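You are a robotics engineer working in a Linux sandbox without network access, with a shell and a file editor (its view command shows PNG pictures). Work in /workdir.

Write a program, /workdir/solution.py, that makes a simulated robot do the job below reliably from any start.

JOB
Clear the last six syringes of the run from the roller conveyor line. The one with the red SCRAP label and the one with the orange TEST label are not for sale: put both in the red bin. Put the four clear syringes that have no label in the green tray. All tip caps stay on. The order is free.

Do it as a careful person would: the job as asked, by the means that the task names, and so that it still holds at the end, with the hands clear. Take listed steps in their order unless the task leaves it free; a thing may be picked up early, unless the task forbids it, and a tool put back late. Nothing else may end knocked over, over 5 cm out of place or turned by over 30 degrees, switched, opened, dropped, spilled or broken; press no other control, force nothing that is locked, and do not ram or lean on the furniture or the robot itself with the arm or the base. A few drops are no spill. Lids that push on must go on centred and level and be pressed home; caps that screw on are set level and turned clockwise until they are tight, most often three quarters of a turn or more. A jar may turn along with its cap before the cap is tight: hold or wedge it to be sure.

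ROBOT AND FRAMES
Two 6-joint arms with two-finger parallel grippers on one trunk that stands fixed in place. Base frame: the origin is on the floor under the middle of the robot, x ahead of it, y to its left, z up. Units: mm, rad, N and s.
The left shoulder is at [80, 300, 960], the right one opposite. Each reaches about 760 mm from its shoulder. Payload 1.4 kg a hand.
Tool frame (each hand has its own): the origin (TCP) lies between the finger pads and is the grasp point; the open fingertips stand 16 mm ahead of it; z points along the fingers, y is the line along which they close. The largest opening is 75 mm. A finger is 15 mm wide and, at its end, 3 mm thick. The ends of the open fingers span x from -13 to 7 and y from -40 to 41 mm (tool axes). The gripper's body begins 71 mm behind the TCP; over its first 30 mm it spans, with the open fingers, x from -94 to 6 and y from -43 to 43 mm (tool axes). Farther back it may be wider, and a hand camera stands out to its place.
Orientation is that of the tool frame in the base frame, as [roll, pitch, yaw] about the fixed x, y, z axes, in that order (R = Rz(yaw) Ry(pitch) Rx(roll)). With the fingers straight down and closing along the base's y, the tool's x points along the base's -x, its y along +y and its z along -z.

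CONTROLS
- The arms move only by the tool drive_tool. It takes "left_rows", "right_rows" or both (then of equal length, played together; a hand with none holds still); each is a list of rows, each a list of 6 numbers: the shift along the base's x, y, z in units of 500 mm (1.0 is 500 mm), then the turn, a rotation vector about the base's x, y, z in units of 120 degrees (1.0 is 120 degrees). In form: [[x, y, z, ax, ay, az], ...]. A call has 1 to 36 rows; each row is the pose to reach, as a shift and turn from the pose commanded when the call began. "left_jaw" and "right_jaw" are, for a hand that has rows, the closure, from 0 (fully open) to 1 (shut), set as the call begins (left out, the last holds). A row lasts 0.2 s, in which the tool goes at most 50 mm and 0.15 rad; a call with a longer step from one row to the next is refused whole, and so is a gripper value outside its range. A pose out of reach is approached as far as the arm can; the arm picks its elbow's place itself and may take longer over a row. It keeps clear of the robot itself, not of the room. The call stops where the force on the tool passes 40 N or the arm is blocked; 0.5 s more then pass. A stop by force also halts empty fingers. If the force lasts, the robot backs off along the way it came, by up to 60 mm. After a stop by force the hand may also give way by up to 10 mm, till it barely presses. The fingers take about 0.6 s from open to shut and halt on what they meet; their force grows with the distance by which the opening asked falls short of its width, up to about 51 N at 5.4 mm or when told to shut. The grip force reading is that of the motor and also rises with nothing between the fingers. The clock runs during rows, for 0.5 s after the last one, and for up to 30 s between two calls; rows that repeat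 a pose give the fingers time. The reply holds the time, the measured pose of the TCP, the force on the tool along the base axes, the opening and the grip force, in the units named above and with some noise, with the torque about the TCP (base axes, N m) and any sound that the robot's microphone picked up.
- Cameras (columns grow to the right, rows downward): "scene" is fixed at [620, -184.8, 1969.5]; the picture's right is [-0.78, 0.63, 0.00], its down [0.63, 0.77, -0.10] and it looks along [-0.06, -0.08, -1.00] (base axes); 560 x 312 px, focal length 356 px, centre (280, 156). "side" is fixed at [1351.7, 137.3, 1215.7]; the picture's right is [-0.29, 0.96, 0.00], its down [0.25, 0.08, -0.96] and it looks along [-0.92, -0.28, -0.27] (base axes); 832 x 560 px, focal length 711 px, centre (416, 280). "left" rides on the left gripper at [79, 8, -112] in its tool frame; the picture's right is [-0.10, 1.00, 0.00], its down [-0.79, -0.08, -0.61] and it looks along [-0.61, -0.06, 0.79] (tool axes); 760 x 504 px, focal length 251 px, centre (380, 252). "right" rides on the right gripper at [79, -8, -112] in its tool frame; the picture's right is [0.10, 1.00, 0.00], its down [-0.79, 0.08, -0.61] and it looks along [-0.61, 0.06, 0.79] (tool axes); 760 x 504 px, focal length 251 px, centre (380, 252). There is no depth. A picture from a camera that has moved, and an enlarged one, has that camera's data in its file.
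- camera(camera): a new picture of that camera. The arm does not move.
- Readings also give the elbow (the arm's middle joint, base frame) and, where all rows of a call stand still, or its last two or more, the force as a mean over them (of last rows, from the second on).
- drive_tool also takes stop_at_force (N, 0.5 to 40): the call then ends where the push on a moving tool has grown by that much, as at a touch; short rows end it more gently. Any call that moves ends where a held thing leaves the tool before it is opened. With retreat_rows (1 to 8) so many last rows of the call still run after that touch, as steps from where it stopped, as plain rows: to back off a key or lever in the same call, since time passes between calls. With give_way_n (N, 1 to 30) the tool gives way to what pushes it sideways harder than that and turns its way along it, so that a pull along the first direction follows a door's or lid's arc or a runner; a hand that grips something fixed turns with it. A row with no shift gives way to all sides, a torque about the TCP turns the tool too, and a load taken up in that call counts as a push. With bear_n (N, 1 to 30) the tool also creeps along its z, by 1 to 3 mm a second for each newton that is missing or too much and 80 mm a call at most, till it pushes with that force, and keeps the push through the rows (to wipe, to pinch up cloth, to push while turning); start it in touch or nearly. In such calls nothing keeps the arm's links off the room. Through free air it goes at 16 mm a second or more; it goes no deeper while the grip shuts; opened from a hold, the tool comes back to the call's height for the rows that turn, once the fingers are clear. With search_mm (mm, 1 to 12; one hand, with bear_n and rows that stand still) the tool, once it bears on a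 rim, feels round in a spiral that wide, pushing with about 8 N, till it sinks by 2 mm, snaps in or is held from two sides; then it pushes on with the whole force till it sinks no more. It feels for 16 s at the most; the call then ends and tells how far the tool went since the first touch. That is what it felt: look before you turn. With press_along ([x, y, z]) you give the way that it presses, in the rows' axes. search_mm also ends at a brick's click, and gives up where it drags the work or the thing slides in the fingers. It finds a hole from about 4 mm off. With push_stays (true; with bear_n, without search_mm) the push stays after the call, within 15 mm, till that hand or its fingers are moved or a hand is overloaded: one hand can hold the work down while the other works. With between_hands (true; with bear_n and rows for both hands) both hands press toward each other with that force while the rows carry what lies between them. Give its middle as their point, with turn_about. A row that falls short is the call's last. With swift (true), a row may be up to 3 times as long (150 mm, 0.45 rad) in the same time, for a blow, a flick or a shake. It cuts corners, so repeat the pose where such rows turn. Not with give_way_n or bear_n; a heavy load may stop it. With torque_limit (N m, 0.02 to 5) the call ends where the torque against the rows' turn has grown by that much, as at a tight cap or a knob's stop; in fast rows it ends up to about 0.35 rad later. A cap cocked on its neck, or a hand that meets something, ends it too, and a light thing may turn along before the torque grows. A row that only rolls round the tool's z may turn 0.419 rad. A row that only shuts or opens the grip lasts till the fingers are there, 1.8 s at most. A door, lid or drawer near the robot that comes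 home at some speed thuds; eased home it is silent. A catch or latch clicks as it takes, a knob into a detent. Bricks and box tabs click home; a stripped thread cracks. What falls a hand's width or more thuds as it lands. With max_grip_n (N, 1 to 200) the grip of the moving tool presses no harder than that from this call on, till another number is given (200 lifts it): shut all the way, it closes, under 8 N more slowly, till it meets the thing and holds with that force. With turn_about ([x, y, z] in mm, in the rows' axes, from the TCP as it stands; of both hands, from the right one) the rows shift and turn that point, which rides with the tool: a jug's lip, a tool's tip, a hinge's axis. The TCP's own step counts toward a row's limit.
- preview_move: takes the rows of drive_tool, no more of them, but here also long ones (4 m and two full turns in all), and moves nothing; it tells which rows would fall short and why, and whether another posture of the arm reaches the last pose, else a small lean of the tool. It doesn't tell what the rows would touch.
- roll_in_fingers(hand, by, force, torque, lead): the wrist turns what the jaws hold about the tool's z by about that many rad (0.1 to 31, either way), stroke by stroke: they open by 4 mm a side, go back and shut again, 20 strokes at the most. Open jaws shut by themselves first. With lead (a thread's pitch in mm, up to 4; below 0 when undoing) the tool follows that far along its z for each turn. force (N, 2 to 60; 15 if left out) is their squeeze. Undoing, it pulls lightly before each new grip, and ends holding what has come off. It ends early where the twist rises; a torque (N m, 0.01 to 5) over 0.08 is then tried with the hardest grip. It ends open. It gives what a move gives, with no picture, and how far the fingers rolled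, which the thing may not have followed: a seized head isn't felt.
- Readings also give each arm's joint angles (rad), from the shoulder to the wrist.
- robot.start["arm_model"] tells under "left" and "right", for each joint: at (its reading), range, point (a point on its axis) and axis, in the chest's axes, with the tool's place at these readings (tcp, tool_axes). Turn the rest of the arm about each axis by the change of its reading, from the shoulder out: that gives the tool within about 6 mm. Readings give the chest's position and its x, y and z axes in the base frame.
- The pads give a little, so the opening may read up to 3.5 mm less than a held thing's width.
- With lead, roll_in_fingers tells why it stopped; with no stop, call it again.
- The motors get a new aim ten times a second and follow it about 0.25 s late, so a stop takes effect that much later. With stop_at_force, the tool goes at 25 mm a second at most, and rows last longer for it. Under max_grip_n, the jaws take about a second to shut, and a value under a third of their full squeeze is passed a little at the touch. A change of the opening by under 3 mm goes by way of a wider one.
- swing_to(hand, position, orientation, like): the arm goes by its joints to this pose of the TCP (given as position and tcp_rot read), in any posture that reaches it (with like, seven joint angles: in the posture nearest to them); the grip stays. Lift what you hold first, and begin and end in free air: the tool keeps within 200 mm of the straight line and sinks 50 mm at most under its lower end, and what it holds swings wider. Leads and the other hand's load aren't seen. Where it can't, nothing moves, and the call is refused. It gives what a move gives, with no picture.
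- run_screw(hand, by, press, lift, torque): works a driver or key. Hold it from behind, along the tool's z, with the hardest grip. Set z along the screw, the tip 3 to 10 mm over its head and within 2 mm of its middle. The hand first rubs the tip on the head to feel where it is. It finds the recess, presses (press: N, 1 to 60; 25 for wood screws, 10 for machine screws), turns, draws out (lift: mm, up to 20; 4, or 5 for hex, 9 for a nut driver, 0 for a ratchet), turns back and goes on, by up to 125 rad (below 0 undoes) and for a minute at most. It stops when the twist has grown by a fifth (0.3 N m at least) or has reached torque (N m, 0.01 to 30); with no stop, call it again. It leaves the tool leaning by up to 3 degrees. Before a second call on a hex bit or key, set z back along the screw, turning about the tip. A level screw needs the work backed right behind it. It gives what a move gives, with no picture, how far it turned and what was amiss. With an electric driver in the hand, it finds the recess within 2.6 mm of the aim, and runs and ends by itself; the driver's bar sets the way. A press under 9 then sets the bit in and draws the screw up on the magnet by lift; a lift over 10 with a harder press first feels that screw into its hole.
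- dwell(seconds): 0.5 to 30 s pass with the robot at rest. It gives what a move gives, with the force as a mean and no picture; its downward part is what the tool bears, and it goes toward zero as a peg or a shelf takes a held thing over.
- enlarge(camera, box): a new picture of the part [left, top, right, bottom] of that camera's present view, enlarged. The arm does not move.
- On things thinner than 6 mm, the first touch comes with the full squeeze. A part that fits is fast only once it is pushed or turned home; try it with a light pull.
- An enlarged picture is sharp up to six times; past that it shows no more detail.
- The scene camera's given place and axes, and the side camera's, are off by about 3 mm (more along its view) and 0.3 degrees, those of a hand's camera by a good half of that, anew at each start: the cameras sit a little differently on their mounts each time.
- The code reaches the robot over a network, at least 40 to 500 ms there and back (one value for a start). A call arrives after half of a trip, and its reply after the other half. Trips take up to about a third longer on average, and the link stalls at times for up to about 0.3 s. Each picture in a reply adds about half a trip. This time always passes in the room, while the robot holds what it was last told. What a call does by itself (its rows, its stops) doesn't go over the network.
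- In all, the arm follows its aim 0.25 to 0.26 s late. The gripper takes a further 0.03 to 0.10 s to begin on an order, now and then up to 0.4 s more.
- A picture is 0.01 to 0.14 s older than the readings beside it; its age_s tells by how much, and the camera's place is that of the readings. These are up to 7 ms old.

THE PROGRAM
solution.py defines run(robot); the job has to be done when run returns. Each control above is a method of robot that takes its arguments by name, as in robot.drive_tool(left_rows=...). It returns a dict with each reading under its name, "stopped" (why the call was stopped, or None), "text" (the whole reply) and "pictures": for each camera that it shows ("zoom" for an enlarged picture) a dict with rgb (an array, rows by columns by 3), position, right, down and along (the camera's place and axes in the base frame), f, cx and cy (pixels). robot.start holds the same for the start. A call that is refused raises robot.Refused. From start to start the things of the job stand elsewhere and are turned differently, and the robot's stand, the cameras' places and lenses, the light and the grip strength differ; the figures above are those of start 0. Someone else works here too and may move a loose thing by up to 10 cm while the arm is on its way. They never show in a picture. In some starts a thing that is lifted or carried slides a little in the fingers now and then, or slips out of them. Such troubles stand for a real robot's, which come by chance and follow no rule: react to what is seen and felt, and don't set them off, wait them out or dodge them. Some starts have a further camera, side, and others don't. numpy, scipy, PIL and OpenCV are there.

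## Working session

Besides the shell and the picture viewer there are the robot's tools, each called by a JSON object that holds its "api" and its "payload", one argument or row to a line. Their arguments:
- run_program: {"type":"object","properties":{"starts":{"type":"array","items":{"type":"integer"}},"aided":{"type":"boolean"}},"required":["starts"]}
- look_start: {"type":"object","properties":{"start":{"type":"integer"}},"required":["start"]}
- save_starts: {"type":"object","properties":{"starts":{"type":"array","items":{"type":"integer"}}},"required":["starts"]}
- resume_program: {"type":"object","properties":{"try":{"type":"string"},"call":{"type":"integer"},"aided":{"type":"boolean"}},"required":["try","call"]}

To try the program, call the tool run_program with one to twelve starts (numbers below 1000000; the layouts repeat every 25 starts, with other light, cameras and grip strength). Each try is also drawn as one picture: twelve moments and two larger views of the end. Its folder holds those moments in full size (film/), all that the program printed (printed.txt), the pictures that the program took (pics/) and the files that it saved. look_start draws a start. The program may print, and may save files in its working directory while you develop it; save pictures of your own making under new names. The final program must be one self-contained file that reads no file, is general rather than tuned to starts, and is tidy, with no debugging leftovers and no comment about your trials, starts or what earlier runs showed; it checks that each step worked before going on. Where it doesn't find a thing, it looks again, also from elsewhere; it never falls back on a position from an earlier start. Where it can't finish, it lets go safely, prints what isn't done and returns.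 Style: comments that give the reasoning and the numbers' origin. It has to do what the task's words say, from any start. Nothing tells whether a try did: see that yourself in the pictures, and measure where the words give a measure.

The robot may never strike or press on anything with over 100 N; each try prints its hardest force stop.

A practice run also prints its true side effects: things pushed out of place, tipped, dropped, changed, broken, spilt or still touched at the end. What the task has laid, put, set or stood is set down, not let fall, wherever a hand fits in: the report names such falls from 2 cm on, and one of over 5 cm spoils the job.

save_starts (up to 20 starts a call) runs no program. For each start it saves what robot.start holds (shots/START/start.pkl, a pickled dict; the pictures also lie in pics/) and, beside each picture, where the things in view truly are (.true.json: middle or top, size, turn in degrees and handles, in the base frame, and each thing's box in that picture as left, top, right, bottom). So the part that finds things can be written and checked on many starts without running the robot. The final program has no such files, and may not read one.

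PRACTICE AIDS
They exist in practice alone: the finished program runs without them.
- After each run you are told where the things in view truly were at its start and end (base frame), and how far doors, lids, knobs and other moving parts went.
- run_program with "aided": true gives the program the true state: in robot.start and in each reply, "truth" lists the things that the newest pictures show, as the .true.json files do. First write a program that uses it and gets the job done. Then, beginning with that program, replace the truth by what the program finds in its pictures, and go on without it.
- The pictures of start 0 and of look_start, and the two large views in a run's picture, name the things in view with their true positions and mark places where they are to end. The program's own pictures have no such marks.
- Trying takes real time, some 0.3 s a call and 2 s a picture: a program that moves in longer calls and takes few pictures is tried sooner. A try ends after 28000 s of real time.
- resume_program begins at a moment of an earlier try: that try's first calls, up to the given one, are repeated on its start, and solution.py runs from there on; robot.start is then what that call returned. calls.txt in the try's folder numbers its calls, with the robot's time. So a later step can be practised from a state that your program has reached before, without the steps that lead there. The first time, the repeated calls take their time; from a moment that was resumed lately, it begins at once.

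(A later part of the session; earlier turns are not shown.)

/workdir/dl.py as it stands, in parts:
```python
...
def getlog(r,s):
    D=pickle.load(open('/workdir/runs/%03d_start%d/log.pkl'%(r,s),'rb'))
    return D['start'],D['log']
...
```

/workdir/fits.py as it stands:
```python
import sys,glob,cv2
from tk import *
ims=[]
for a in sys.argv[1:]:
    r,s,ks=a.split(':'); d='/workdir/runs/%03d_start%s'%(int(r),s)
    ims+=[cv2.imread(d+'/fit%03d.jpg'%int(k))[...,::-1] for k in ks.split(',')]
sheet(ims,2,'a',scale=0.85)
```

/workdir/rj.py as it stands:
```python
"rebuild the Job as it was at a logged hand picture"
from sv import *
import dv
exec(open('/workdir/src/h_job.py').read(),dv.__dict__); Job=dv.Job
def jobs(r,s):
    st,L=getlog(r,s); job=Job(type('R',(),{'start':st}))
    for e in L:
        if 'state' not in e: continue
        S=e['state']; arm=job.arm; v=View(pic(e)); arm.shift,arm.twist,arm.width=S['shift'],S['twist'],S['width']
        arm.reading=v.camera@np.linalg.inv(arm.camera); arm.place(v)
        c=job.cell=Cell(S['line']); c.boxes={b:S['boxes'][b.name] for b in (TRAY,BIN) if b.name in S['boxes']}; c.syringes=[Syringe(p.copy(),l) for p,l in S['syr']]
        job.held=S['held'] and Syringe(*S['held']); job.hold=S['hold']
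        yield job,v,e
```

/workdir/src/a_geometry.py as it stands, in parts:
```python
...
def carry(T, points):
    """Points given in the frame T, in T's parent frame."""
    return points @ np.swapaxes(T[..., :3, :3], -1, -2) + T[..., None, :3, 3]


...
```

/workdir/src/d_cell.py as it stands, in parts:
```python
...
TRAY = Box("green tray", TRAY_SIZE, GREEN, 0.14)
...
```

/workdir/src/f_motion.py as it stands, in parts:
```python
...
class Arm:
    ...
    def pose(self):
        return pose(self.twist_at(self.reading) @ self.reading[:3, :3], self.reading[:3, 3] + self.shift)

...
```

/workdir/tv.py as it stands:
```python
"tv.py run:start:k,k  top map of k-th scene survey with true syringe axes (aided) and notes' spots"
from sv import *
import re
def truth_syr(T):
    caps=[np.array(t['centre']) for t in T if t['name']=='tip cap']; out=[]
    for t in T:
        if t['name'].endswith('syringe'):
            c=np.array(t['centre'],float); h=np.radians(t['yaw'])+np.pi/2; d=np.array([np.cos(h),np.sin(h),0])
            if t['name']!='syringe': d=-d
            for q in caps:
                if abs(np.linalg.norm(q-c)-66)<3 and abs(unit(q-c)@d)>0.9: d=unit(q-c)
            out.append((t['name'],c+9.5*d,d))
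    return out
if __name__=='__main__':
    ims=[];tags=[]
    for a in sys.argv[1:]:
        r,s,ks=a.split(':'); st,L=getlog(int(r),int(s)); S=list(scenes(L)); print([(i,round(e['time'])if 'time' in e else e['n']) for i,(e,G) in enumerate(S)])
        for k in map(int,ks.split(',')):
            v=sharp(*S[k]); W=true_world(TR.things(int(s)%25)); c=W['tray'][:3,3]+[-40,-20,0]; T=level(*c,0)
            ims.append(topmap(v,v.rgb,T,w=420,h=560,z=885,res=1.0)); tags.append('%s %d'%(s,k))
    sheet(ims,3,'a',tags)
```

View /workdir/view/a.png

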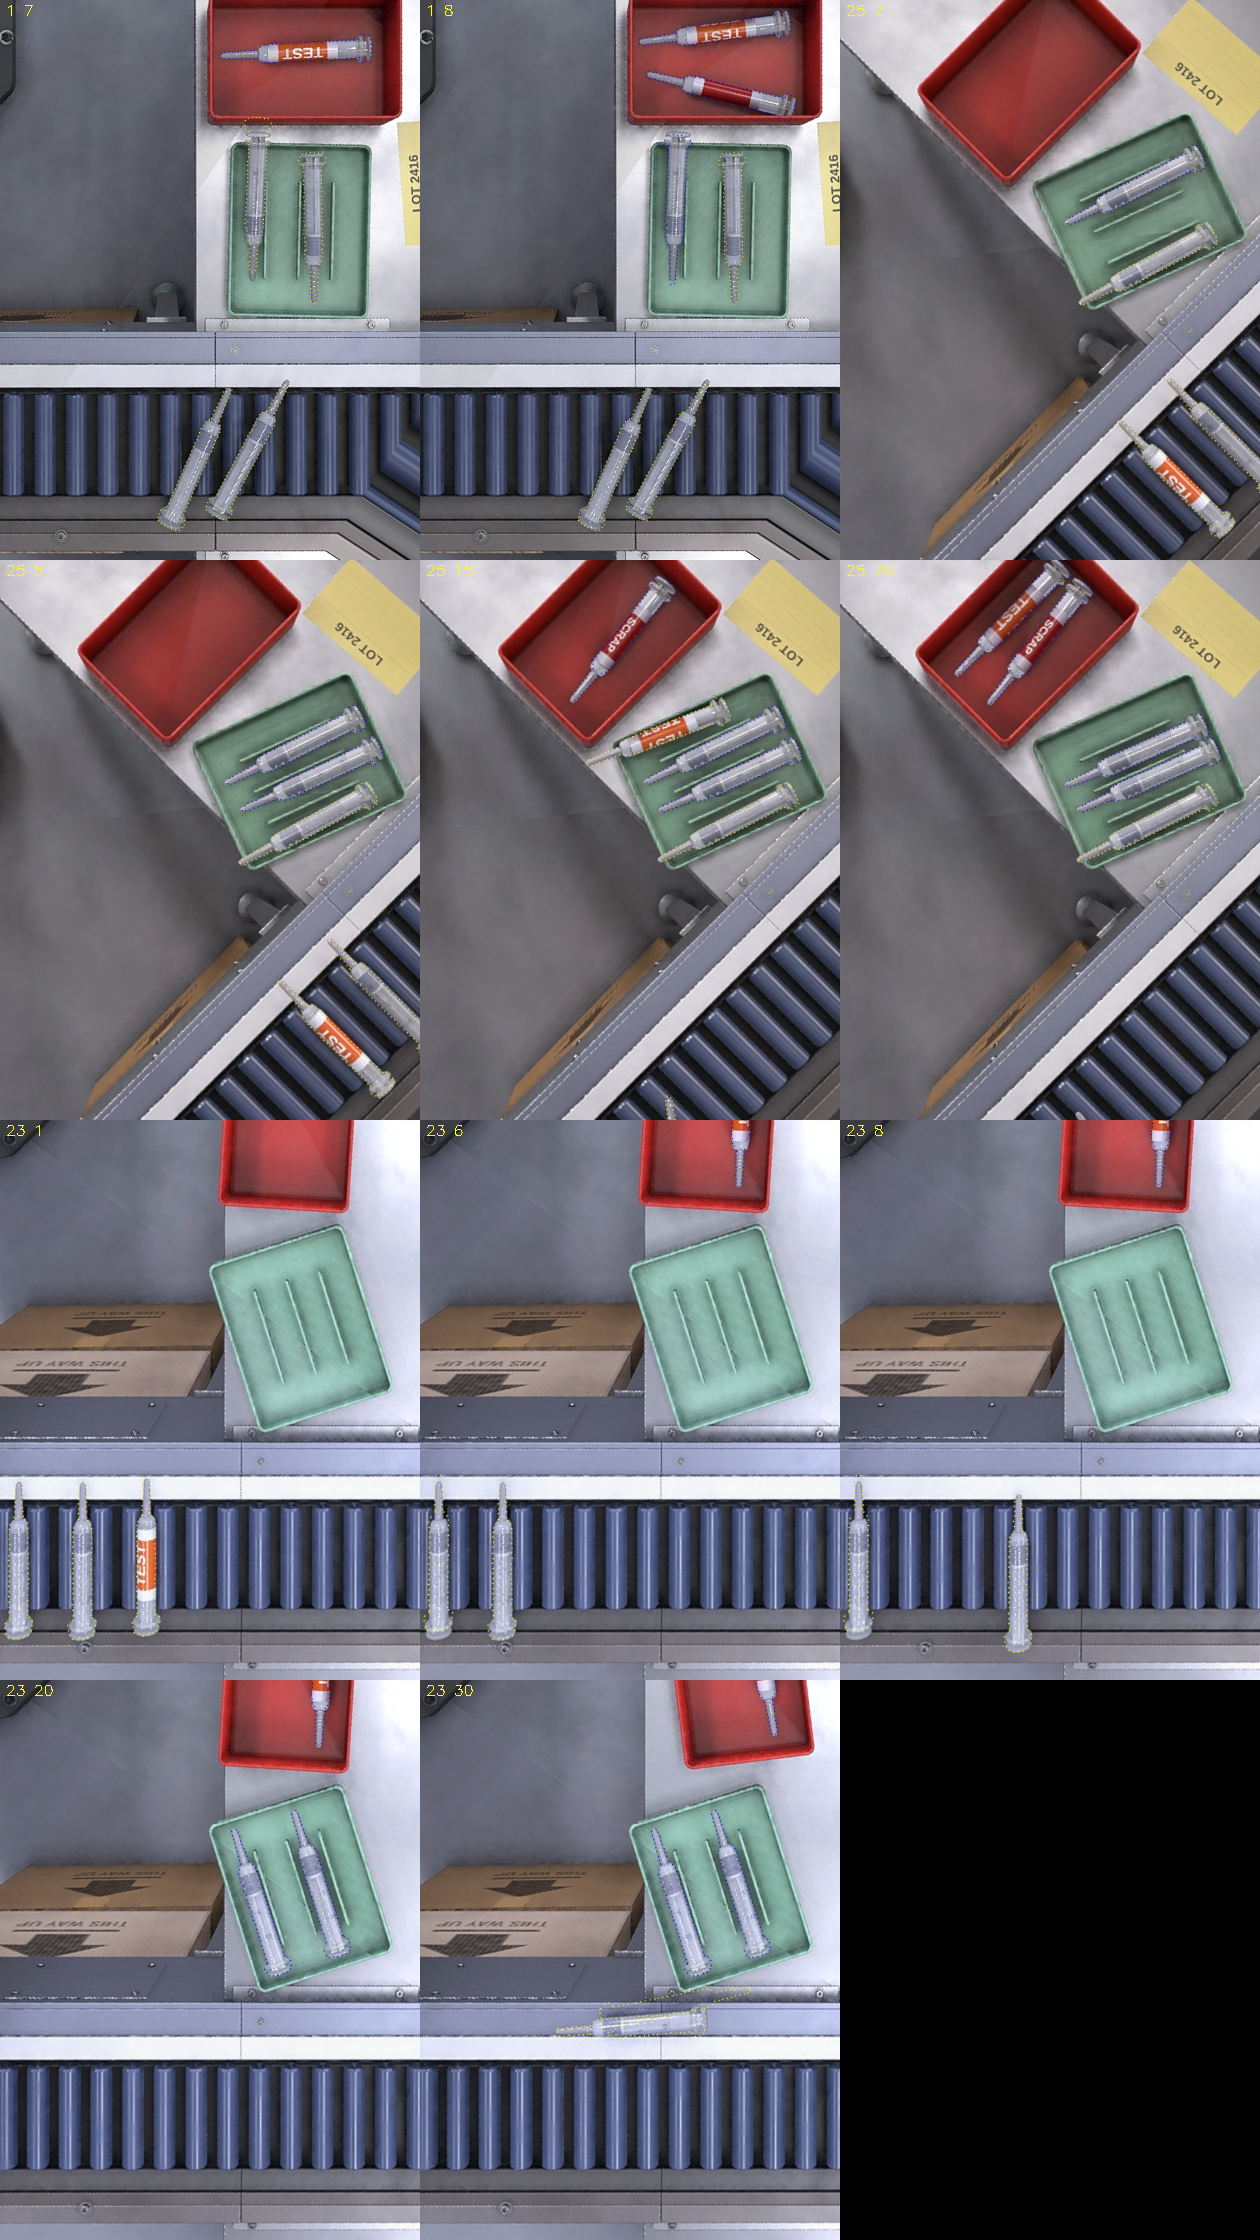

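```bash
cd /workdir; awk '$1>80 && $1<116' runs/018_start1/notes.txt | grep -v spot | cut -c1-120; awk '$1>264 && $1<296' runs/018_start1/notes.txt | grep -v spot | cut -c1-120;  python t6.py 18:1:2,3,6 | cut -c1-400
```

```text
 81.2 pressed [-1.  -1.2  1.3]
 83.6 shut 17.1 [-0.9 -1.3  0.8]
 86.0  fit 125 fit_from 0.98 0.98 [-0.1 -0.1 -0.1] [0.7 0.  0.4]
 86.0 load 0.98 0.98 [-0.   0.1  0. ] [ 0.  -0.7  0.4]
 86.0 release 21 [ 0.   0.  14.4] [ 92. -46.  24.] 30.0
 96.8  fit 126 sight* 0.96 0.76 [ 3.9 -0.1  0.6] [2.5 1.5 0.6]
 96.8  fit 127 fit_from 0.97 0.80 [ 0.  -1.4 -0.2] [-0.5  0.  -0.3]
 96.8 load 0.97 0.97 [ 1.5 -0.  -0.2] [-0.  -0.6  0. ]
 96.8 release 25 [ 0.   0.  14.3] [ 92. -47.  24.] 26.0
101.2  fit 128 sight* 0.95 0.78 [ 1.2 -0.   2.4] [-0.  -0.2 -0.3]
101.2  fit 129 fit_from 0.98 0.90 [ 0.  -0.9 -0.1] [-0.4  0.  -0.1]
101.2 load 0.98 0.98 [ 0.9  0.  -0. ] [-0.  -0.5  0.1]
101.2 release 26 [ 0.   0.  14.3] [ 92. -47.  24.] 25.0
103.0 down [ 2.7 -1.   4.5]
105.4 down [-2.1  1.   0.7]
107.1 down [ 2.  -1.5  7.9]
108.3 down [-1.   0.3  1.1]
109.7 down [-1.   0.  -2.8]
111.2 down [-0.   1.   0.7]
113.0 opened 24.9
266.2 shut 16.9 [-0.2 -0.1  1. ]
268.0  fit 161 fit_from 0.91 0.76 [-0.  -1.1  0. ] [-0.6  0.  -0.1]
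268.0 load 0.91 0.91 [-1.1  0.  -0. ] [ 0.   0.6 -0.1]
268.0 release 23 [ 0.   0.  15.5] [ 92. -22.  41.] 67.0
277.8  fit 162 sight* 0.98 0.89 [ -2.6 -17.  -11.4] [-1.1 -1.2  0.1]
277.8  fit 163 fit_from 0.85 0.25 [-0.3 -1.4  0.2] [-0.5  0.  -1.1]
277.8 load 0.85 0.85 [ 1.5 -0.1  0.5] [-0.  -1.1 -0.5]
277.8 release 24 [ 0.   0.  15.8] [ 92. -23.  41.] 59.0
281.4  fit 164 sight* 0.98 0.88 [ 0.8 -4.5 -0.2] [ 0.1  0.1 -0.2]
281.4  fit 165 fit_from 0.75 0.51 [ 0.1  1.9 -0.2] [-0.3  0.   0.4]
281.4  fit 166 fit_from 0.77 0.37 [ 0.2 -3.8 -0.2] [-0.8  0.   2.4]
281.4  fit 167 fit_from 0.75 0.34 [ 0.1 -4.3 -0.2] [ 1.  -0.  -0.8]
281.4  fit 168 fit_from 0.54 0.21 [ 0.1 -2.2  0. ] [-1.2  0.   1. ]
281.4  fit 169 fit_from 0.75 0.44 [ 0.3 -4.4 -0.3] [-1.4  0.   2.6]
281.4  fit 170 fit_from 0.73 0.31 [ 0.1 -4.5 -0.3] [ 0.8 -0.  -0.3]
281.4  fit 171 fit_from 0.52 0.19 [ 0.1 -1.8  0.1] [-0.2  0.   1.5]
281.4  fit 172 fit_from 0.68 0.40 [-0.  -1.3  0. ] [-0.2  0.1  4.2]
281.4  fit 173 fit_from 0.69 0.29 [-0.2 -2.7 -0. ] [2.  0.  1.2]
281.4  fit 174 fit_from 0.56 0.38 [-0.4 -3.2  0.1] [ 4.7 -0.  -1.3]
281.4  fit 175 fit_from 0.73 0.37 [ 0.5 -3.4 -0.6] [-3.7  0.   1.8]
281.4  fit 176 fit_from 0.72 0.29 [ 0.4 -3.6 -0.5] [-1.7 -0.  -1.1]
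281.4  fit 177 fit_from 0.65 0.24 [ 0.2 -4.6 -0.5] [ 0.6 -0.1 -3.8]
281.4  fit 178 fit_from 0.75 0.49 [ 0.  -0.7 -0. ] [-1.7  0.1  4. ]
281.4  fit 179 fit_from 0.69 0.53 [-0.1 -1.1 -0. ] [0.6 0.  1.3]
281.4  fit 180 fit_from 0.67 0.28 [-0.3 -1.6  0. ] [ 2.9 -0.  -1.4]
281.4  fit 181 fit_from 0.72 0.49 [-0.4  1.2  0.4] [1.3 0.1 6.8]
281.4  fit 182 fit_from 0.69 0.52 [-0.1 -1.1  0. ] [0.6 0.  2.1]
281.4  fit 183 fit_from 0.67 0.23 [-0.2 -2.2  0. ] [ 3.2 -0.  -0.4]
281.4  fit 184 fit_from 0.33 0.24 [0.1 0.9 0. ] [-1.3  0.   1.3]
281.4  fit 185 fit_from 0.49 0.17 [ 0.  -1.8 -0.1] [0.5 0.  1.4]
281.4  fit 186 fit_from 0.43 0.19 [-0.1 -2.  -0. ] [ 2.8 -0.  -0.1]
281.4  fit 187 fit_from 0.81 0.41 [ 0.1  0.2 -0.1] [-1.2  0.   2.4]
281.4  fit 188 fit_from 0.80 0.34 [-0.  -0.1 -0.2] [ 0.4 -0.  -1.1]
281.4  fit 189 fit_from 0.51 0.14 [ 0.  -3.3  0. ] [-0.9  0.   1.3]
281.4  fit 190 fit_from 0.82 0.59 [ 0.1 -0.6 -0.1] [-0.5  0.   3.4]
281.4  fit 191 fit_from 0.75 0.60 [-0.1 -1.1 -0.1] [ 1.3 -0.   0.3]
281.4  fit 192 fit_from 0.65 0.47 [-0.3 -1.3 -0. ] [ 3.5 -0.1 -2.7]
281.4  fit 193 fit_from 0.75 0.28 [-0.2  1.9  0.3] [0.1 0.1 4.5]
281.4  fit 194 fit_from 0.65 0.12 [-0.1 -1.8  0. ] [2.8 0.  1.9]
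281.4  fit 195 fit_from 0.63 0.29 [-0.1 -1.7 -0.1] [ 3.4 -0.  -2.4]
281.4  fit 196 fit_from 0.82 0.55 [ 0.4 -0.3 -0.3] [-3.2  0.   2.4]
281.4  fit 197 fit_from 0.76 0.48 [ 0.3 -0.5 -0.3] [-1.1  0.  -0.5]
281.4  fit 198 fit_from 0.76 0.48 [ 0.  -0.9 -0.2] [ 1.1 -0.  -3.4]
281.4  fit 199 fit_from 0.68 0.55 [ 0.1  0.5 -0. ] [-0.7  0.1  5. ]
281.4  fit 200 fit_from 0.71 0.44 [-0.  -0.1  0. ] [1.8 0.  2.2]
281.4  fit 201 fit_from 0.71 0.31 [-0.2 -0.9  0. ] [ 4.  -0.  -0.6]
281.4  fit 202 fit_from 0.51 0.41 [ 0.3 -0.  -0.1] [-1.   0.1  5.1]
281.4  fit 203 fit_from 0.63 0.37 [ 0.  -0.4 -0. ] [1.4 0.  2.7]
281.4  fit 204 fit_from 0.59 0.45 [-0.1 -1.8 -0.1] [ 3.8 -0.  -0. ]
281.4  fit 205 fit_from 0.41 0.23 [-0.1  2.8  0.3] [-3.3  0.   1.5]
281.4  fit 206 fit_from 0.63 0.27 [ 0.1 -0.  -0. ] [-0.6  0.   1.7]
281.4  fit 207 fit_from 0.56 0.22 [ 0.1 -2.4 -0.3] [ 2.7 -0.  -0.4]
281.4  fit 208 fit_from 0.71 0.22 [-0.1  4.5  0.2] [-1.1  0.   2.6]
281.4  fit 209 fit_from 0.78 0.38 [-0.4  5.9  0.3] [ 0.7 -0.  -0.8]
281.4  fit 210 fit_from 0.49 0.18 [-0.3 -0.4  0.4] [0.5 0.  2.3]
281.4  fit 211 fit_from 0.76 0.45 [-0.3  5.5  0.4] [-0.4  0.   3.8]
281.4  fit 212 fit_from 0.75 0.55 [-0.5  5.5  0.5] [ 2.  -0.   0.8]
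281.4  fit 213 fit_from 0.62 0.36 [-0.7  5.2  0.5] [ 3.9 -0.1 -2.4]
281.4  fit 214 fit_from 0.72 0.13 [ 0.6 -1.4 -0.5] [-3.5  0.   0.7]
281.4  fit 215 fit_from 0.74 0.52 [ 0.4  3.  -0.5] [-3.6 -0.  -2.7]
281.4  fit 216 fit_from 0.53 0.15 [ 0.2 -3.3 -0.3] [-2.   0.  -0.4]
281.4  fit 217 fit_from 0.77 0.56 [ 0.4  2.5 -0.3] [-2.5  0.1  3.3]
281.4  fit 218 fit_from 0.75 0.51 [ 0.1  1.9 -0.2] [-0.3  0.   0.4]
281.4  fit 219 fit_from 0.73 0.51 [-0.1  1.4 -0.1] [ 1.8 -0.  -2.6]
281.4  fit 220 fit_from 0.75 0.53 [ 0.1  2.  -0. ] [0.6 0.1 6.1]
281.4  fit 221 fit_from 0.72 0.43 [-0.1  1.   0.1] [3.1 0.  3.5]
281.4  fit 222 fit_from 0.70 0.45 [-0.3  0.5  0.2] [ 5.2 -0.   0.6]
281.4  fit 223 fit_from 0.59 0.42 [ 0.3  3.1 -0.1] [-1.2  0.1  4.9]
281.4  fit 224 fit_from 0.61 0.40 [-0.   2.7  0.1] [1.  0.  2.5]
281.4  fit 225 fit_from 0.59 0.27 [-0.3  2.3  0.2] [ 3.5 -0.  -0.2]
281.4  fit 226 fit_from 0.47 0.33 [ 0.3  0.5 -0.2] [-1.9  0.1  4.5]
281.4  fit 227 fit_from 0.53 0.31 [ 0.3  0.7 -0.2] [-0.1  0.   2.3]
281.4  fit 228 fit_from 0.53 0.25 [ 0.2 -1.6 -0.3] [ 2.3 -0.  -0.5]
281.4  fit 229 fit_from 0.66 0.14 [-0.2  0.4  0.3] [-0.6  0.   1.7]
281.4  fit 230 fit_from 0.64 0.17 [-0.2  0.5  0.3] [ 1.4 -0.  -1.8]
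281.4  fit 231 fit_from 0.55 0.16 [-0.7  4.1  0.5] [ 4.  -0.1 -2.5]
281.4  fit 232 fit_from 0.70 0.17 [ 0.7 -3.6 -0.6] [-3.7  0.  -0.4]
281.4  fit 233 fit_from 0.74 0.41 [ 0.6 -2.2 -0.6] [-1.7 -0.  -3.7]
281.4  fit 234 fit_from 0.39 0.09 [ 0.2 -2.4 -0.4] [-2.5  0.  -0.7]
281.4  fit 235 fit_from 0.75 0.20 [ 0.4 -1.7 -0.3] [-1.5  0.   2. ]
281.4  fit 236 fit_from 0.76 0.19 [ 0.2 -1.5 -0.2] [ 0.8 -0.  -1.1]
281.4  fit 237 fit_from 0.46 0.07 [ 0. -1. -0.] [-1.   0.   0.1]
281.4  fit 238 fit_from 0.72 0.14 [ 0.1 -0.2 -0. ] [0.8 0.  4.4]
281.4  fit 239 fit_from 0.73 0.24 [-0.  -0.6  0.1] [ 3.2 -0.   1.4]
281.4  fit 240 fit_from 0.49 0.06 [-0.3  1.5  0.3] [0.5 0.  1.1]
281.4  fit 241 fit_from 0.63 0.24 [ 0.5  0.8 -0.4] [-0.4  0.1  4.3]
281.4  fit 242 fit_from 0.71 0.50 [-0.4  8.6  0.5] [2.2 0.  3. ]
281.4  fit 243 fit_from 0.52 0.12 [-0.3  0.2  0.2] [1.  0.  1.3]
281.4  fit 244 fit_from 0.55 0.47 [ 0.3  4.3 -0.1] [-0.7  0.1  5.2]
281.4  fit 245 fit_from 0.53 0.28 [0.1 2.9 0. ] [1.3 0.  3. ]
281.4  fit 246 fit_from 0.59 0.27 [ 0.  -2.9 -0.1] [1.  0.  1.1]
281.4  fit 247 fit_from 0.33 0.19 [-0.3 -0.2  0.2] [ 0.9 -0.  -0.1]
281.4  fit 248 fit_from 0.45 0.23 [ 0.4 -0.9 -0.3] [-0.8  0.   2.4]
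281.4  fit 249 fit_from 0.44 0.24 [ 0.3 -2.5 -0.3] [ 1.6 -0.  -0.6]
281.4  fit 250 fit_from 0.67 0.27 [ 0.6 -3.6 -0.4] [-3.5  0.  -1. ]
281.4  fit 251 fit_from 0.69 0.37 [ 0.4 -2.4 -0.4] [-1.6 -0.  -4.4]
281.4  fit 252 fit_from 0.38 0.29 [ 0.4 -3.2 -0.7] [-0.4 -0.  -2.7]
281.4  fit 253 fit_from 0.74 0.35 [ 0.2 -1.9 -0. ] [-1.9  0.   1. ]
281.4  fit 254 fit_from 0.75 0.24 [ 0.1 -0.3  0.1] [ 0.2 -0.  -2.4]
281.4  fit 255 fit_from 0.40 0.30 [-0.1 -1.8 -0.1] [ 0.3 -0.  -1.6]
281.4  fit 256 fit_from 0.76 0.25 [-0.1 -0.5  0.3] [-0.2  0.   2.9]
281.4  fit 257 fit_from 0.74 0.22 [-0.1  0.8  0.2] [ 2.2 -0.  -0.2]
281.4  fit 258 fit_from 0.44 0.31 [-0.5 -1.4  0.4] [ 2. -0.  0.]
281.4  fit 259 fit_from 0.68 0.19 [-0.1 -0.3  0.3] [2.  0.1 5.2]
281.4  fit 260 fit_from 0.68 0.11 [-0.4  0.6  0.6] [4.7 0.  2.4]
281.4  fit 261 fit_from 0.34 0.23 [-0.3 -3.   0.2] [1.  0.  1.1]
281.4  fit 262 fit_from 0.60 0.16 [ 0.4  0.9 -0.3] [1.7 0.1 5.7]
281.4  fit 263 fit_from 0.57 0.32 [ 0.3  2.2 -0.3] [3.5 0.  2.2]
281.4  fit 264 fit_from 0.42 0.07 [-0.2 -3.9  0.1] [-0.8 -0.  -0.6]
281.4  fit 265 fit_from 0.37 0.11 [-0.3 -0.8  0.2] [ 0.  -0.  -1.2]
281.4  fit 266 fit_from 0.55 0.12 [-0.1  1.3  0.1] [-2.6  0.   2.7]
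281.4  fit 267 fit_from 0.51 0.05 [-0.2 -1.5  0. ] [0.8 0.  0.6]
281.4  fit 268 fit_from 0.35 0.16 [-0.2 -1.   0.1] [0.2 0.  0.5]
281.4  fit 269 fit_from 0.54 0.26 [-0.  -0.8  0.3] [-2.5  0.   1.6]
281.4  fit 270 fit_from 0.39 0.10 [-0.2 -3.3  0.2] [ 0.4 -0.  -0.7]
281.4 load 0.75 0.75 [-1.9  0.  -0.2] [-0.   0.   0.5]
281.4 release 24 [ 0.   0.  15.7] [ 92. -23.  41.] 60.0
286.2 down [ 1.2 -0.6  6.4]
287.4 down [-0.6 -0.1 -2.5]
288.6 down [1.1 0.3 1.3]
289.9 down [-0.1  0.3 -1.8]
291.3 down [ 0.7 -1.   0.6]
292.7 down [-0.1  0.9 -0.4]
294.6 opened 24.7
18:1:2,3,6 2:VVD[-4  3  9]VVD 3:o[ 2 -3  0]VVD[-3  3  9]V[-6 -2  0]D 6:o[-1  4 -5]o[ 1 -3  0]Vo[ 0 -3 -2]D[0 2 9]D 10s
```

```bash
cd /workdir; cat > t9.py <<'E'
from rj import *
r,s,t0,t1=map(int,sys.argv[1:5]); st,L=getlog(r,s); now=0
J={e['n']:(job.arm.pose.copy(),job.hold,job.cell.boxes[TRAY],job.held) for job,v,e in jobs(r,s) if job.cell.complete}
for e in L:
    now=e.get('time',now)
    if not t0<=now<=t1: continue
    print(e['n'],e['name'],now,e.get('right_position'),e.get('right_width'),e.get('right_ft_force'),len(e['kw'].get('right_rows',[])),list(e['pics']))
    if e['n'] in J and J[e['n']][3]:
        T,H,tr,_=J[e['n']]; S=T@np.linalg.inv(H); print('    believed',carry(S,np.array([[-9.5,0,0],[56.5,0,0]])).round(),'tray',tr[:3,3].round())
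    if e.get('truth') and e['pics']: print('    ',[(t['name'],t['centre']) for t in e['truth'] if t['name'] in('syringe','syringe tray','tip cap') and t['centre'][1]>-480])
E
python t9.py 18 1 95 123 | cut -c1-330; python fits.py 18:1:126,128,129,124
```

```text
57 drive_tool 96.8 [583.4, -332.7, 980.0] 17.1 [-0.2, 0.0, 1.3] 35 []
58 camera 96.8 None None None 0 ['right']
    believed [[ 585. -319.  973.]
 [ 583. -385.  974.]] tray [ 633. -325.  860.]
     [('syringe', [587.0, -321.0, 973.0]), ('syringe tray', [636.0, -345.0, 870.0]), ('tip cap', [584.0, -387.0, 976.0]), ('tip cap', [574.0, -167.0, 872.0])]
59 drive_tool 98.5 [587.6, -327.9, 978.2] 17.1 [4.8, -0.9, 1.5] 2 []
60 drive_tool 101.2 [584.1, -326.2, 964.1] 17.1 [9.6, -3.9, 2.3] 10 []
61 camera 101.2 None None None 0 ['right']
    believed [[ 581. -313.  955.]
 [ 580. -379.  955.]] tray [ 633. -325.  860.]
     [('syringe', [584.0, -311.0, 953.0]), ('syringe tray', [636.0, -345.0, 870.0]), ('tip cap', [583.0, -377.0, 952.0]), ('tip cap', [574.0, -167.0, 872.0])]
62 drive_tool 103.0 [590.5, -327.9, 954.4] 17.1 [1.5, -1.0, 1.0] 3 []
63 drive_tool 105.4 [585.7, -325.9, 937.7] 17.1 [9.1, -4.2, 1.3] 8 []
64 drive_tool 107.1 [589.8, -328.4, 931.9] 17.1 [8.6, -3.2, 2.0] 3 []
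65 drive_tool 108.3 [586.8, -326.6, 925.1] 17.1 [3.2, -1.8, 2.1] 2 []
66 drive_tool 109.7 [586.8, -326.9, 908.3] 17.1 [2.3, -0.9, 0.7] 3 []
67 drive_tool 111.2 [587.8, -325.9, 898.9] 17.1 [-2.4, -0.2, 2.2] 4 []
68 drive_tool 113.0 [588.1, -325.7, 895.7] 24.9 [-0.9, -0.3, 0.9] 5 []
69 drive_tool 116.0 [589.4, -326.7, 969.3] 24.9 [0.3, 0.1, -0.6] 11 []
70 drive_tool 122.4 [218.8, -108.5, 1013.8] 24.9 [0.0, -1.0, -1.6] 28 []
71 camera 122.4 None None None 0 ['scene']
     [('syringe', [591.0, -313.0, 883.0]), ('syringe tray', [636.0, -345.0, 870.0]), ('tip cap', [574.0, -167.0, 872.0])]
72 enlarge 122.4 None None None 0 ['zoom']
     [('syringe', [591.0, -313.0, 883.0]), ('syringe tray', [636.0, -345.0, 870.0]), ('tip cap', [574.0, -167.0, 872.0])]
73 enlarge 122.4 None None None 0 ['zoom']
     [('syringe', [591.0, -313.0, 883.0]), ('syringe tray', [636.0, -345.0, 870.0]), ('tip cap', [574.0, -167.0, 872.0])]
74 enlarge 122.4 None None None 0 ['zoom']
     [('syringe', [591.0, -313.0, 883.0]), ('syringe tray', [636.0, -345.0, 870.0]), ('tip cap', [574.0, -167.0, 872.0])]
75 enlarge 122.4 None None None 0 ['zoom']
     [('syringe', [591.0, -313.0, 883.0]), ('syringe tray', [636.0, -345.0, 870.0]), ('tip cap', [574.0, -167.0, 872.0])]
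76 enlarge 122.4 None None None 0 ['zoom']
     [('syringe', [591.0, -313.0, 883.0]), ('syringe tray', [636.0, -345.0, 870.0]), ('tip cap', [574.0, -167.0, 872.0])]
77 enlarge 122.4 None None None 0 ['zoom']
     [('syringe', [591.0, -313.0, 883.0]), ('syringe tray', [636.0, -345.0, 870.0]), ('tip cap', [574.0, -167.0, 872.0])]
78 enlarge 122.4 None None None 0 ['zoom']
     [('syringe', [591.0, -313.0, 883.0]), ('syringe tray', [636.0, -345.0, 870.0]), ('tip cap', [574.0, -167.0, 872.0])]
```

View /workdir/view/a.png

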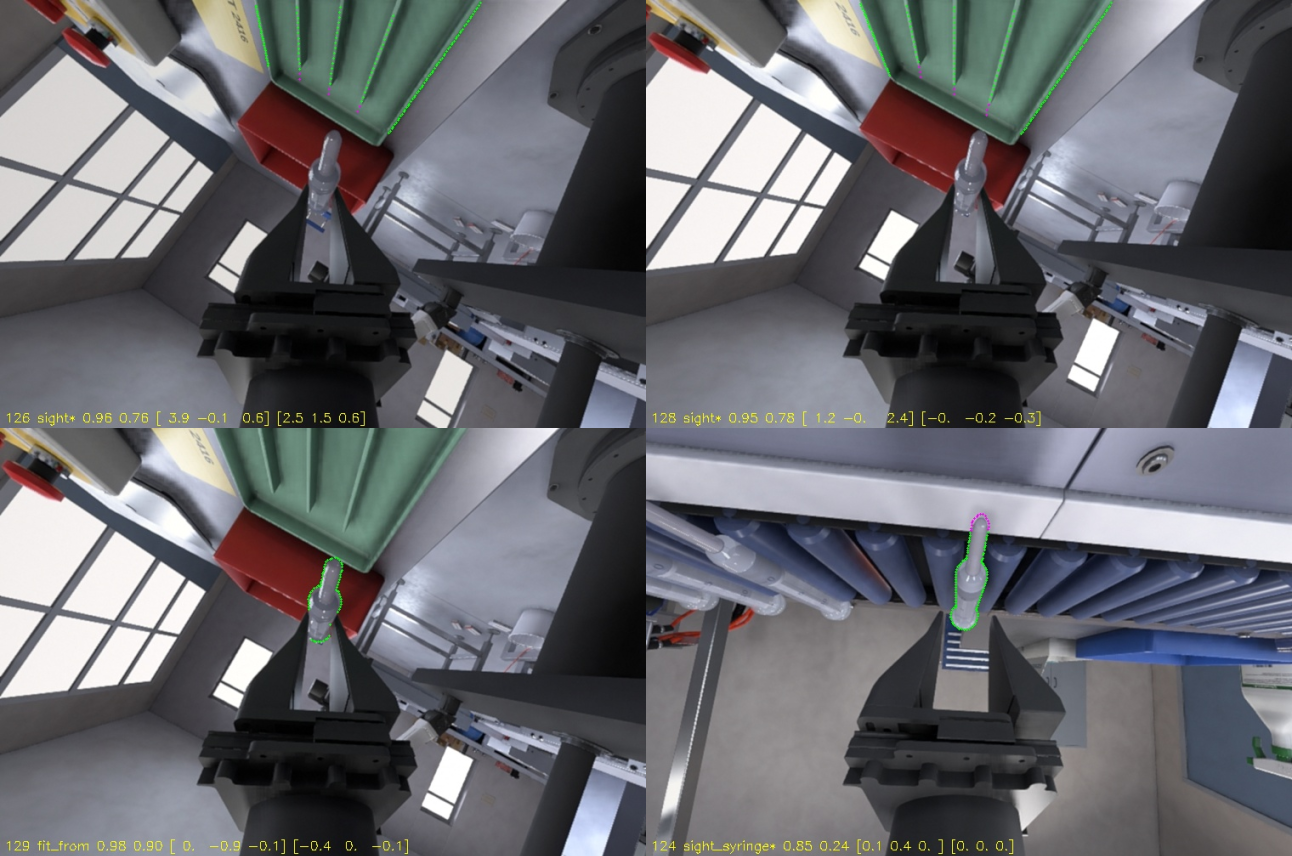

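```bash
cd /workdir; ls; ls src old; cat mk.sh; wc -l src/*; cat src/a_geometry.py src/b_arm.py
```

```text
calls.py
dev.py
dev_aided.py
dl.py
dv.py
e1.py
e2.py
e3.py
e4.py
e4s.py
ed.py
fits.py
fric.py
fric2.py
held.py
kin.py
lib.py
loads.py
mk.sh
mosaic.py
nn.sh
nudge.py
old
pics
reach.py
replay.py
rj.py
runs
shots
solution.py
src
start0
sv.py
t1.py
t2.py
t3.py
t4.py
t5.py
t6.py
t7.py
t8.py
t9.py
t_box.py
t_conv.py
t_far.py
t_fing.py
t_fit.py
t_lead.py
t_load.py
t_load2.py
t_load3.py
t_park.py
t_plan.py
t_reach.py
t_spot.py
t_survey.py
t_true.py
t_vis.py
tk.py
truth.py
tv.py
view
x_cap.py
x_drop.py
x_two.py
old:
c_wsurvey.py
d_motion.py
e_plan.py
f_job.py
src1
v12
v17
v17b

src:
a_geometry.py
b_arm.py
c_vision.py
d_cell.py
e_survey.py
f_motion.py
g_plan.py
h_job.py
#!/bin/bash
cat src/*.py $@ > solution.py; python -m pyflakes solution.py 2>/dev/null; python -c "import ast;ast.parse(open('solution.py').read())"
  107 src/a_geometry.py
  144 src/b_arm.py
  293 src/c_vision.py
  162 src/d_cell.py
  165 src/e_survey.py
  145 src/f_motion.py
  141 src/g_plan.py
  399 src/h_job.py
 1556 total
import itertools
from contextlib import suppress
from dataclasses import dataclass

import cv2
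import numpy as np
from scipy.linalg import eigh
from scipy.spatial.transform import Rotation

DEG = np.pi / 180
UP = np.array([0.0, 0.0, 1.0])

# Sizes of the cell's fixed parts and of the goods (mm), measured in enlarged pictures.
TABLE_Z = 860.0
ROLLER_Z, ROLLER_R, ROLLER_HALF, PITCH = 879.0, 10.5, 47.5, 31.75
VALLEY_Z = 890.3        # axis of a barrel that rests on two rollers
BARREL_R, FLANGE_R, HALF_LENGTH = 9.0, 13.5, 75.0
LABEL = (-38.0, 14.0)   # the coloured stretch of a label, from the syringe's middle
BALANCE = -12.0         # its centre of mass, about the middle of barrel and flange
LYING = 11.0            # a syringe on a flat floor: its middle above that floor
WALL = 2.5              # walls and floors of tray and bin
TRAY_SIZE, BIN_SIZE = (176.0, 142.0, 20.0), (185.0, 125.0, 75.0)
LANE, RIB_HALF, RIB_TOP = 34.0, 50.0, 16.0
GAP_HALF, RAIL_TOP = 55.0, 885.0    # the rails on both sides of the rollers
RAIL_HALF, LINE_HALF, LINE_TOP = 78.0, 118.0, 890.0     # the covers outside these

COUNT = 6
FARTHEST = 800.0        # mm from the arm's foot; it grasps nothing farther off
GRIP_FORCE = 30.0       # N
SLACK = 20.0            # mm of reach to keep in hand, for the arm's sag and for corrections
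TRAVEL_GAP = 20.0       # mm between the travelling hand and anything else


# ---------------------------------------------------------------- poses

def pose(R, p):
    """4 x 4 poses from rotations and places; like most helpers here it takes batches."""
    R, p = np.asarray(R, float), np.asarray(p, float)
    T = np.zeros(np.broadcast_shapes(R.shape[:-2], p.shape[:-1]) + (4, 4))
    T[..., :3, :3], T[..., :3, 3], T[..., 3, 3] = R, p, 1.0
    return T


def turn(vector):
    """Rotation matrices from rotation vectors."""
    vector = np.asarray(vector, float)
    return Rotation.from_rotvec(vector.reshape(-1, 3)).as_matrix().reshape(vector.shape + (3,))


def about(axis, angle):
    return turn(np.multiply.outer(angle, np.eye(3)[axis]))


def turn_of(R):
    return Rotation.from_matrix(R).as_rotvec()


def level(x, y, z, heading):
    return pose(about(2, heading), np.stack(np.broadcast_arrays(x, y, z), -1))


def heading_of(T):
    return np.arctan2(T[..., 1, 0], T[..., 0, 0])


def shifted(T, shift):
    return pose(T[..., :3, :3], T[..., :3, 3] + shift)


def carry(T, points):
    """Points given in the frame T, in T's parent frame."""
    return points @ np.swapaxes(T[..., :3, :3], -1, -2) + T[..., None, :3, 3]


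def place_in(T, point):
    """A point of the parent frame, in the frame T."""
    return (point - T[:3, 3]) @ T[:3, :3]


def unit(v):
    return v / np.linalg.norm(v, axis=-1, keepdims=True)


def wrap(angle):
    return (angle + np.pi) % (2 * np.pi) - np.pi


def ramp(value, zero, one):
    return np.clip((value - zero) / (one - zero), 0, 1)


def grid(*axes):
    """Every combination of the given values, one flat array per axis."""
    return [a.ravel() for a in np.meshgrid(*axes, indexing="ij")]


def polyline(corners, spacing):
    corners = np.asarray(corners, float)
    parts = [np.linspace(a, b, int(np.ceil(np.linalg.norm(b - a) / spacing)) or 1, endpoint=False)
             for a, b in zip(corners, corners[1:])]
    return np.concatenate(parts + [corners[-1:]])


def tool_turn(heading, pitch, roll):
    """Fingers down with the tool's x (the camera's side) at this heading; then rolled about that
    level line and pitched about the closing line. A negative pitch lowers the camera."""
    return about(2, heading) @ about(0, np.pi + np.asarray(roll)) @ about(1, pitch)


# ---------------------------------------------------------------- reach and clearance

class Reach:
    """Closed-form kinematics of the right arm, from the robot's own arm model.

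    The first joint swings an upright plane, the next three pitch within it, and the last two
    axes cross in the wrist point, which is fixed in the tool frame."""

    def __init__(self, start):
        model = start["arm_model"]["right"]
        real = [i for i, axis in enumerate(model["axis"]) if np.any(axis)]
        at, self.limits, point, axis = (np.array(model[key], float)[real]
                                        for key in ("at", "range", "point", "axis"))
        chest = pose(np.array(start["chest axes"]).T, start["chest position"])
        point, axis = carry(chest, point), unit(axis) @ chest[:3, :3].T
        tool = chest @ pose(np.array(model["tool_axes"]).T, model["tcp"])
        wrist = point[5] + axis[5] * ((point[4] - point[5]) @ axis[5])
        self.wrist = place_in(tool, wrist)
        self.foot = point[0]
        outward = np.cross(axis[1], UP)
        chain = np.array([point[1], point[2], point[3], wrist]) - self.foot
        chain = chain @ outward + 1j * chain[:, 2]      # the arm's plane as complex numbers
        self.shoulder, self.links = chain[0], np.abs(np.diff(chain))
        self.point, self.axis, self.at, self.home = point, axis, at, tool
        self.zero = np.zeros(6)
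        self.zero = at - self.joints(tool)[0]

    def moves(self, q):
        """How each link has moved from the start at these joint angles."""
        turns = turn(self.axis * (q - self.at)[:, None])
        return list(itertools.accumulate(pose(turns, self.point - np.einsum("nij,nj->ni", turns, self.point)), np.matmul))

    def tool(self, q):
        return self.moves(q)[-1] @ self.home

    def solids(self, T):
        """The arm with its tool at T, as convex solids: 55 mm round each link, and last the hand."""
        places = [carry(move, point[None]) for move, point in zip(self.moves(self.joints(T)[0]), self.point)]
        places.append(carry(T, np.array([[-40.0, 0.0, -90.0]])))
        ball = 55 * unit(np.transpose(grid(*[[-1, -0.4, 0.4, 1]] * 3)))
        return [np.concatenate([a + ball, b + ball]) for a, b in zip(places, places[1:])] + [carry(T, hand_points(75))]

    def joints(self, T):
        """Joint angles (elbow up) for tool poses, and the stretch left in the arm (mm)."""
        x, z = T[..., :3, 0], T[..., :3, 2]
        wrist = T[..., :3, :3] @ self.wrist + T[..., :3, 3] - self.foot
        outward = unit(wrist * [1, 1, 0])
        across = np.cross(UP, outward)
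        last = unit(np.sum(z * outward, -1)[..., None] * outward + z[..., 2:] * UP)
        hand = np.sum(last * outward, -1) + 1j * last[..., 2]
        upper, lower, short = self.links
        span = np.sum(wrist * outward, -1) + 1j * wrist[..., 2] - short * hand - self.shoulder
        bend = np.arccos(np.clip((abs(span) ** 2 - upper ** 2 - lower ** 2) / (2 * upper * lower), -1, 1))
        rise = np.angle(span) + np.arctan2(lower * np.sin(bend), upper + lower * np.cos(bend))
        fifth = np.cross(across, last)
        q = np.stack([np.arctan2(outward[..., 1], outward[..., 0]), -rise, bend,
                      rise - bend - np.angle(hand), -np.arcsin(np.clip(np.sum(z * across, -1), -1, 1)),
                      np.arctan2(np.sum(np.cross(fifth, x) * z, -1), np.sum(fifth * x, -1))], -1)
        middle = self.limits.mean(1)
        return wrap(q + self.zero - middle) + middle, upper + lower - abs(span)

    def slack(self, T, joints=slice(None)):
        """How far poses are from the edge of the workspace, in mm. A joint's spare angle counts
        by a lever of 150 mm, about the distance from the wrist to the fingertips."""
        q, stretch = self.joints(T)
        spare = np.minimum(q - self.limits[:, 0], self.limits[:, 1] - q)[..., joints].min(-1)
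        return np.minimum(stretch, 150 * spare)

    def bearing(self, p):
        """Heading from places back to the arm's foot: there the last joint is in mid-range."""
        return np.arctan2(self.foot[1] - p[..., 1], self.foot[0] - p[..., 0])

    def leaned(self, T, slack):
        """The poses, each leaned outward about its TCP just enough to have that much slack."""
        axis = np.cross(UP, unit((self.foot - T[:, :3, 3]) * [1, 1, 0]))
        leans = np.arange(0, 60, 0.25) * DEG
        tries = pose(turn(axis[:, None] * leans[:, None]) @ T[:, None, :3, :3], T[:, None, :3, 3])
        # A lean that gains less than 0.3 mm a degree is not worth making.
        worth = np.minimum(self.slack(tries, [3]), slack) - 0.3 * leans / DEG
        return tries[np.arange(len(T)), worth.argmax(1)]


# A finger's outline in the tool frame, measured in pictures: for some heights z, its edge on
# the camera's side, its sloping back edge, and its thickness.
FINGER_Z = np.array([-55.0, -44.0, -31.0, -12.0, 16.0])
FINGER_FRONT = np.array([12.0, 11.0, 10.0, 8.4, 6.0])
FINGER_BACK = np.array([-92.0, -67.0, -47.0, -29.0, -6.0])
FINGER_THICK = np.array([19.0, 15.5, 11.0, 5.5, 2.5])
TIP = np.array([0.0, 0.0, 16.0])


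def hand_points(opening):
    """Points on the fingers, the gripper's body, the camera and its rod, in the tool frame."""
    points = []
    for z in (16, 13, 10, 6, 2, -3, -9, -16, -24, -33, -44, -55):
        front, back, thick = (np.interp(z, FINGER_Z, v) for v in (FINGER_FRONT, FINGER_BACK, FINGER_THICK))
        for side in (-1, 1):
            y = side * (opening / 2 + thick)
            points.append(polyline([[back, y, z], [front, y, z]], 6 if z > 0 else 16))
    for back, front, y, z in ((-94, 8, 45, -66), (-94, 8, 45, -84), (-94, 8, 45, -101),
                              (-77, -11, 35, -125), (-77, -11, 35, -165)):
        points.append(polyline([[front, -y, z], [front, y, z], [back, y, z], [back, -y, z], [front, -y, z]], 18))
    points.append(polyline([[-14, -5, -109], [72, -8, -109]], 11))
    points.append(np.array([(x, y, z) for y in (-19, -8, 3)
                            for x, z in ((71, -120), (89, -106), (102, -123), (84, -137))]))
    return np.concatenate(points)


def block(T, x, y, half_x, half_y, top):
    """An upright obstacle, placed in the frame T: middle, heading, half sizes and top height."""
    return [*carry(T, np.array([[x, y, 0.0]]))[0, :2], heading_of(T), half_x, half_y, top]


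def box_block(T, size):
    return block(T, 0, 0, size[0] / 2, size[1] / 2, TABLE_Z + size[2])


def box_blocks(T, size):
    x, y, top = size[0] / 2, size[1] / 2, TABLE_Z + size[2]
    return ([block(T, 0, 0, x, y, TABLE_Z + WALL)]
            + [block(T, s * (x - WALL / 2), 0, WALL / 2, y, top) for s in (-1, 1)]
            + [block(T, 0, s * (y - WALL / 2), x, WALL / 2, top) for s in (-1, 1)])


def ground_under(points, margin, blocks):
    """For each point, the highest top of the table and of the blocks within `margin` of it."""
    points = points.astype(np.float32)
    ground = np.full(points.shape[:-1], TABLE_Z, np.float32)
    low, high = (extreme(points[..., :2].reshape(-1, 2), 0, initial=start) for extreme, start in ((np.min, 1e6), (np.max, -1e6)))
    for x, y, heading, half_x, half_y, top in np.float32(blocks):
        if np.any(np.maximum(low - (x, y), (x, y) - high) > half_x + half_y + 2 * np.max(margin)):
            continue
        dx, dy, c, s = points[..., 0] - x, points[..., 1] - y, np.cos(heading), np.sin(heading)
        over = (abs(c * dx + s * dy) < half_x + margin) & (abs(c * dy - s * dx) < half_y + margin)
        ground[over] = np.maximum(ground[over], top)
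    return ground


def lift_needed(points, margin, blocks):
    """How far each set of points must rise to stay `margin` clear of all blocks and the table.
    Blocks reach down to the floor, so a pose that is clear can also be left straight upward."""
    return (ground_under(points, margin, blocks) + margin - points[..., 2]).max(-1)
```

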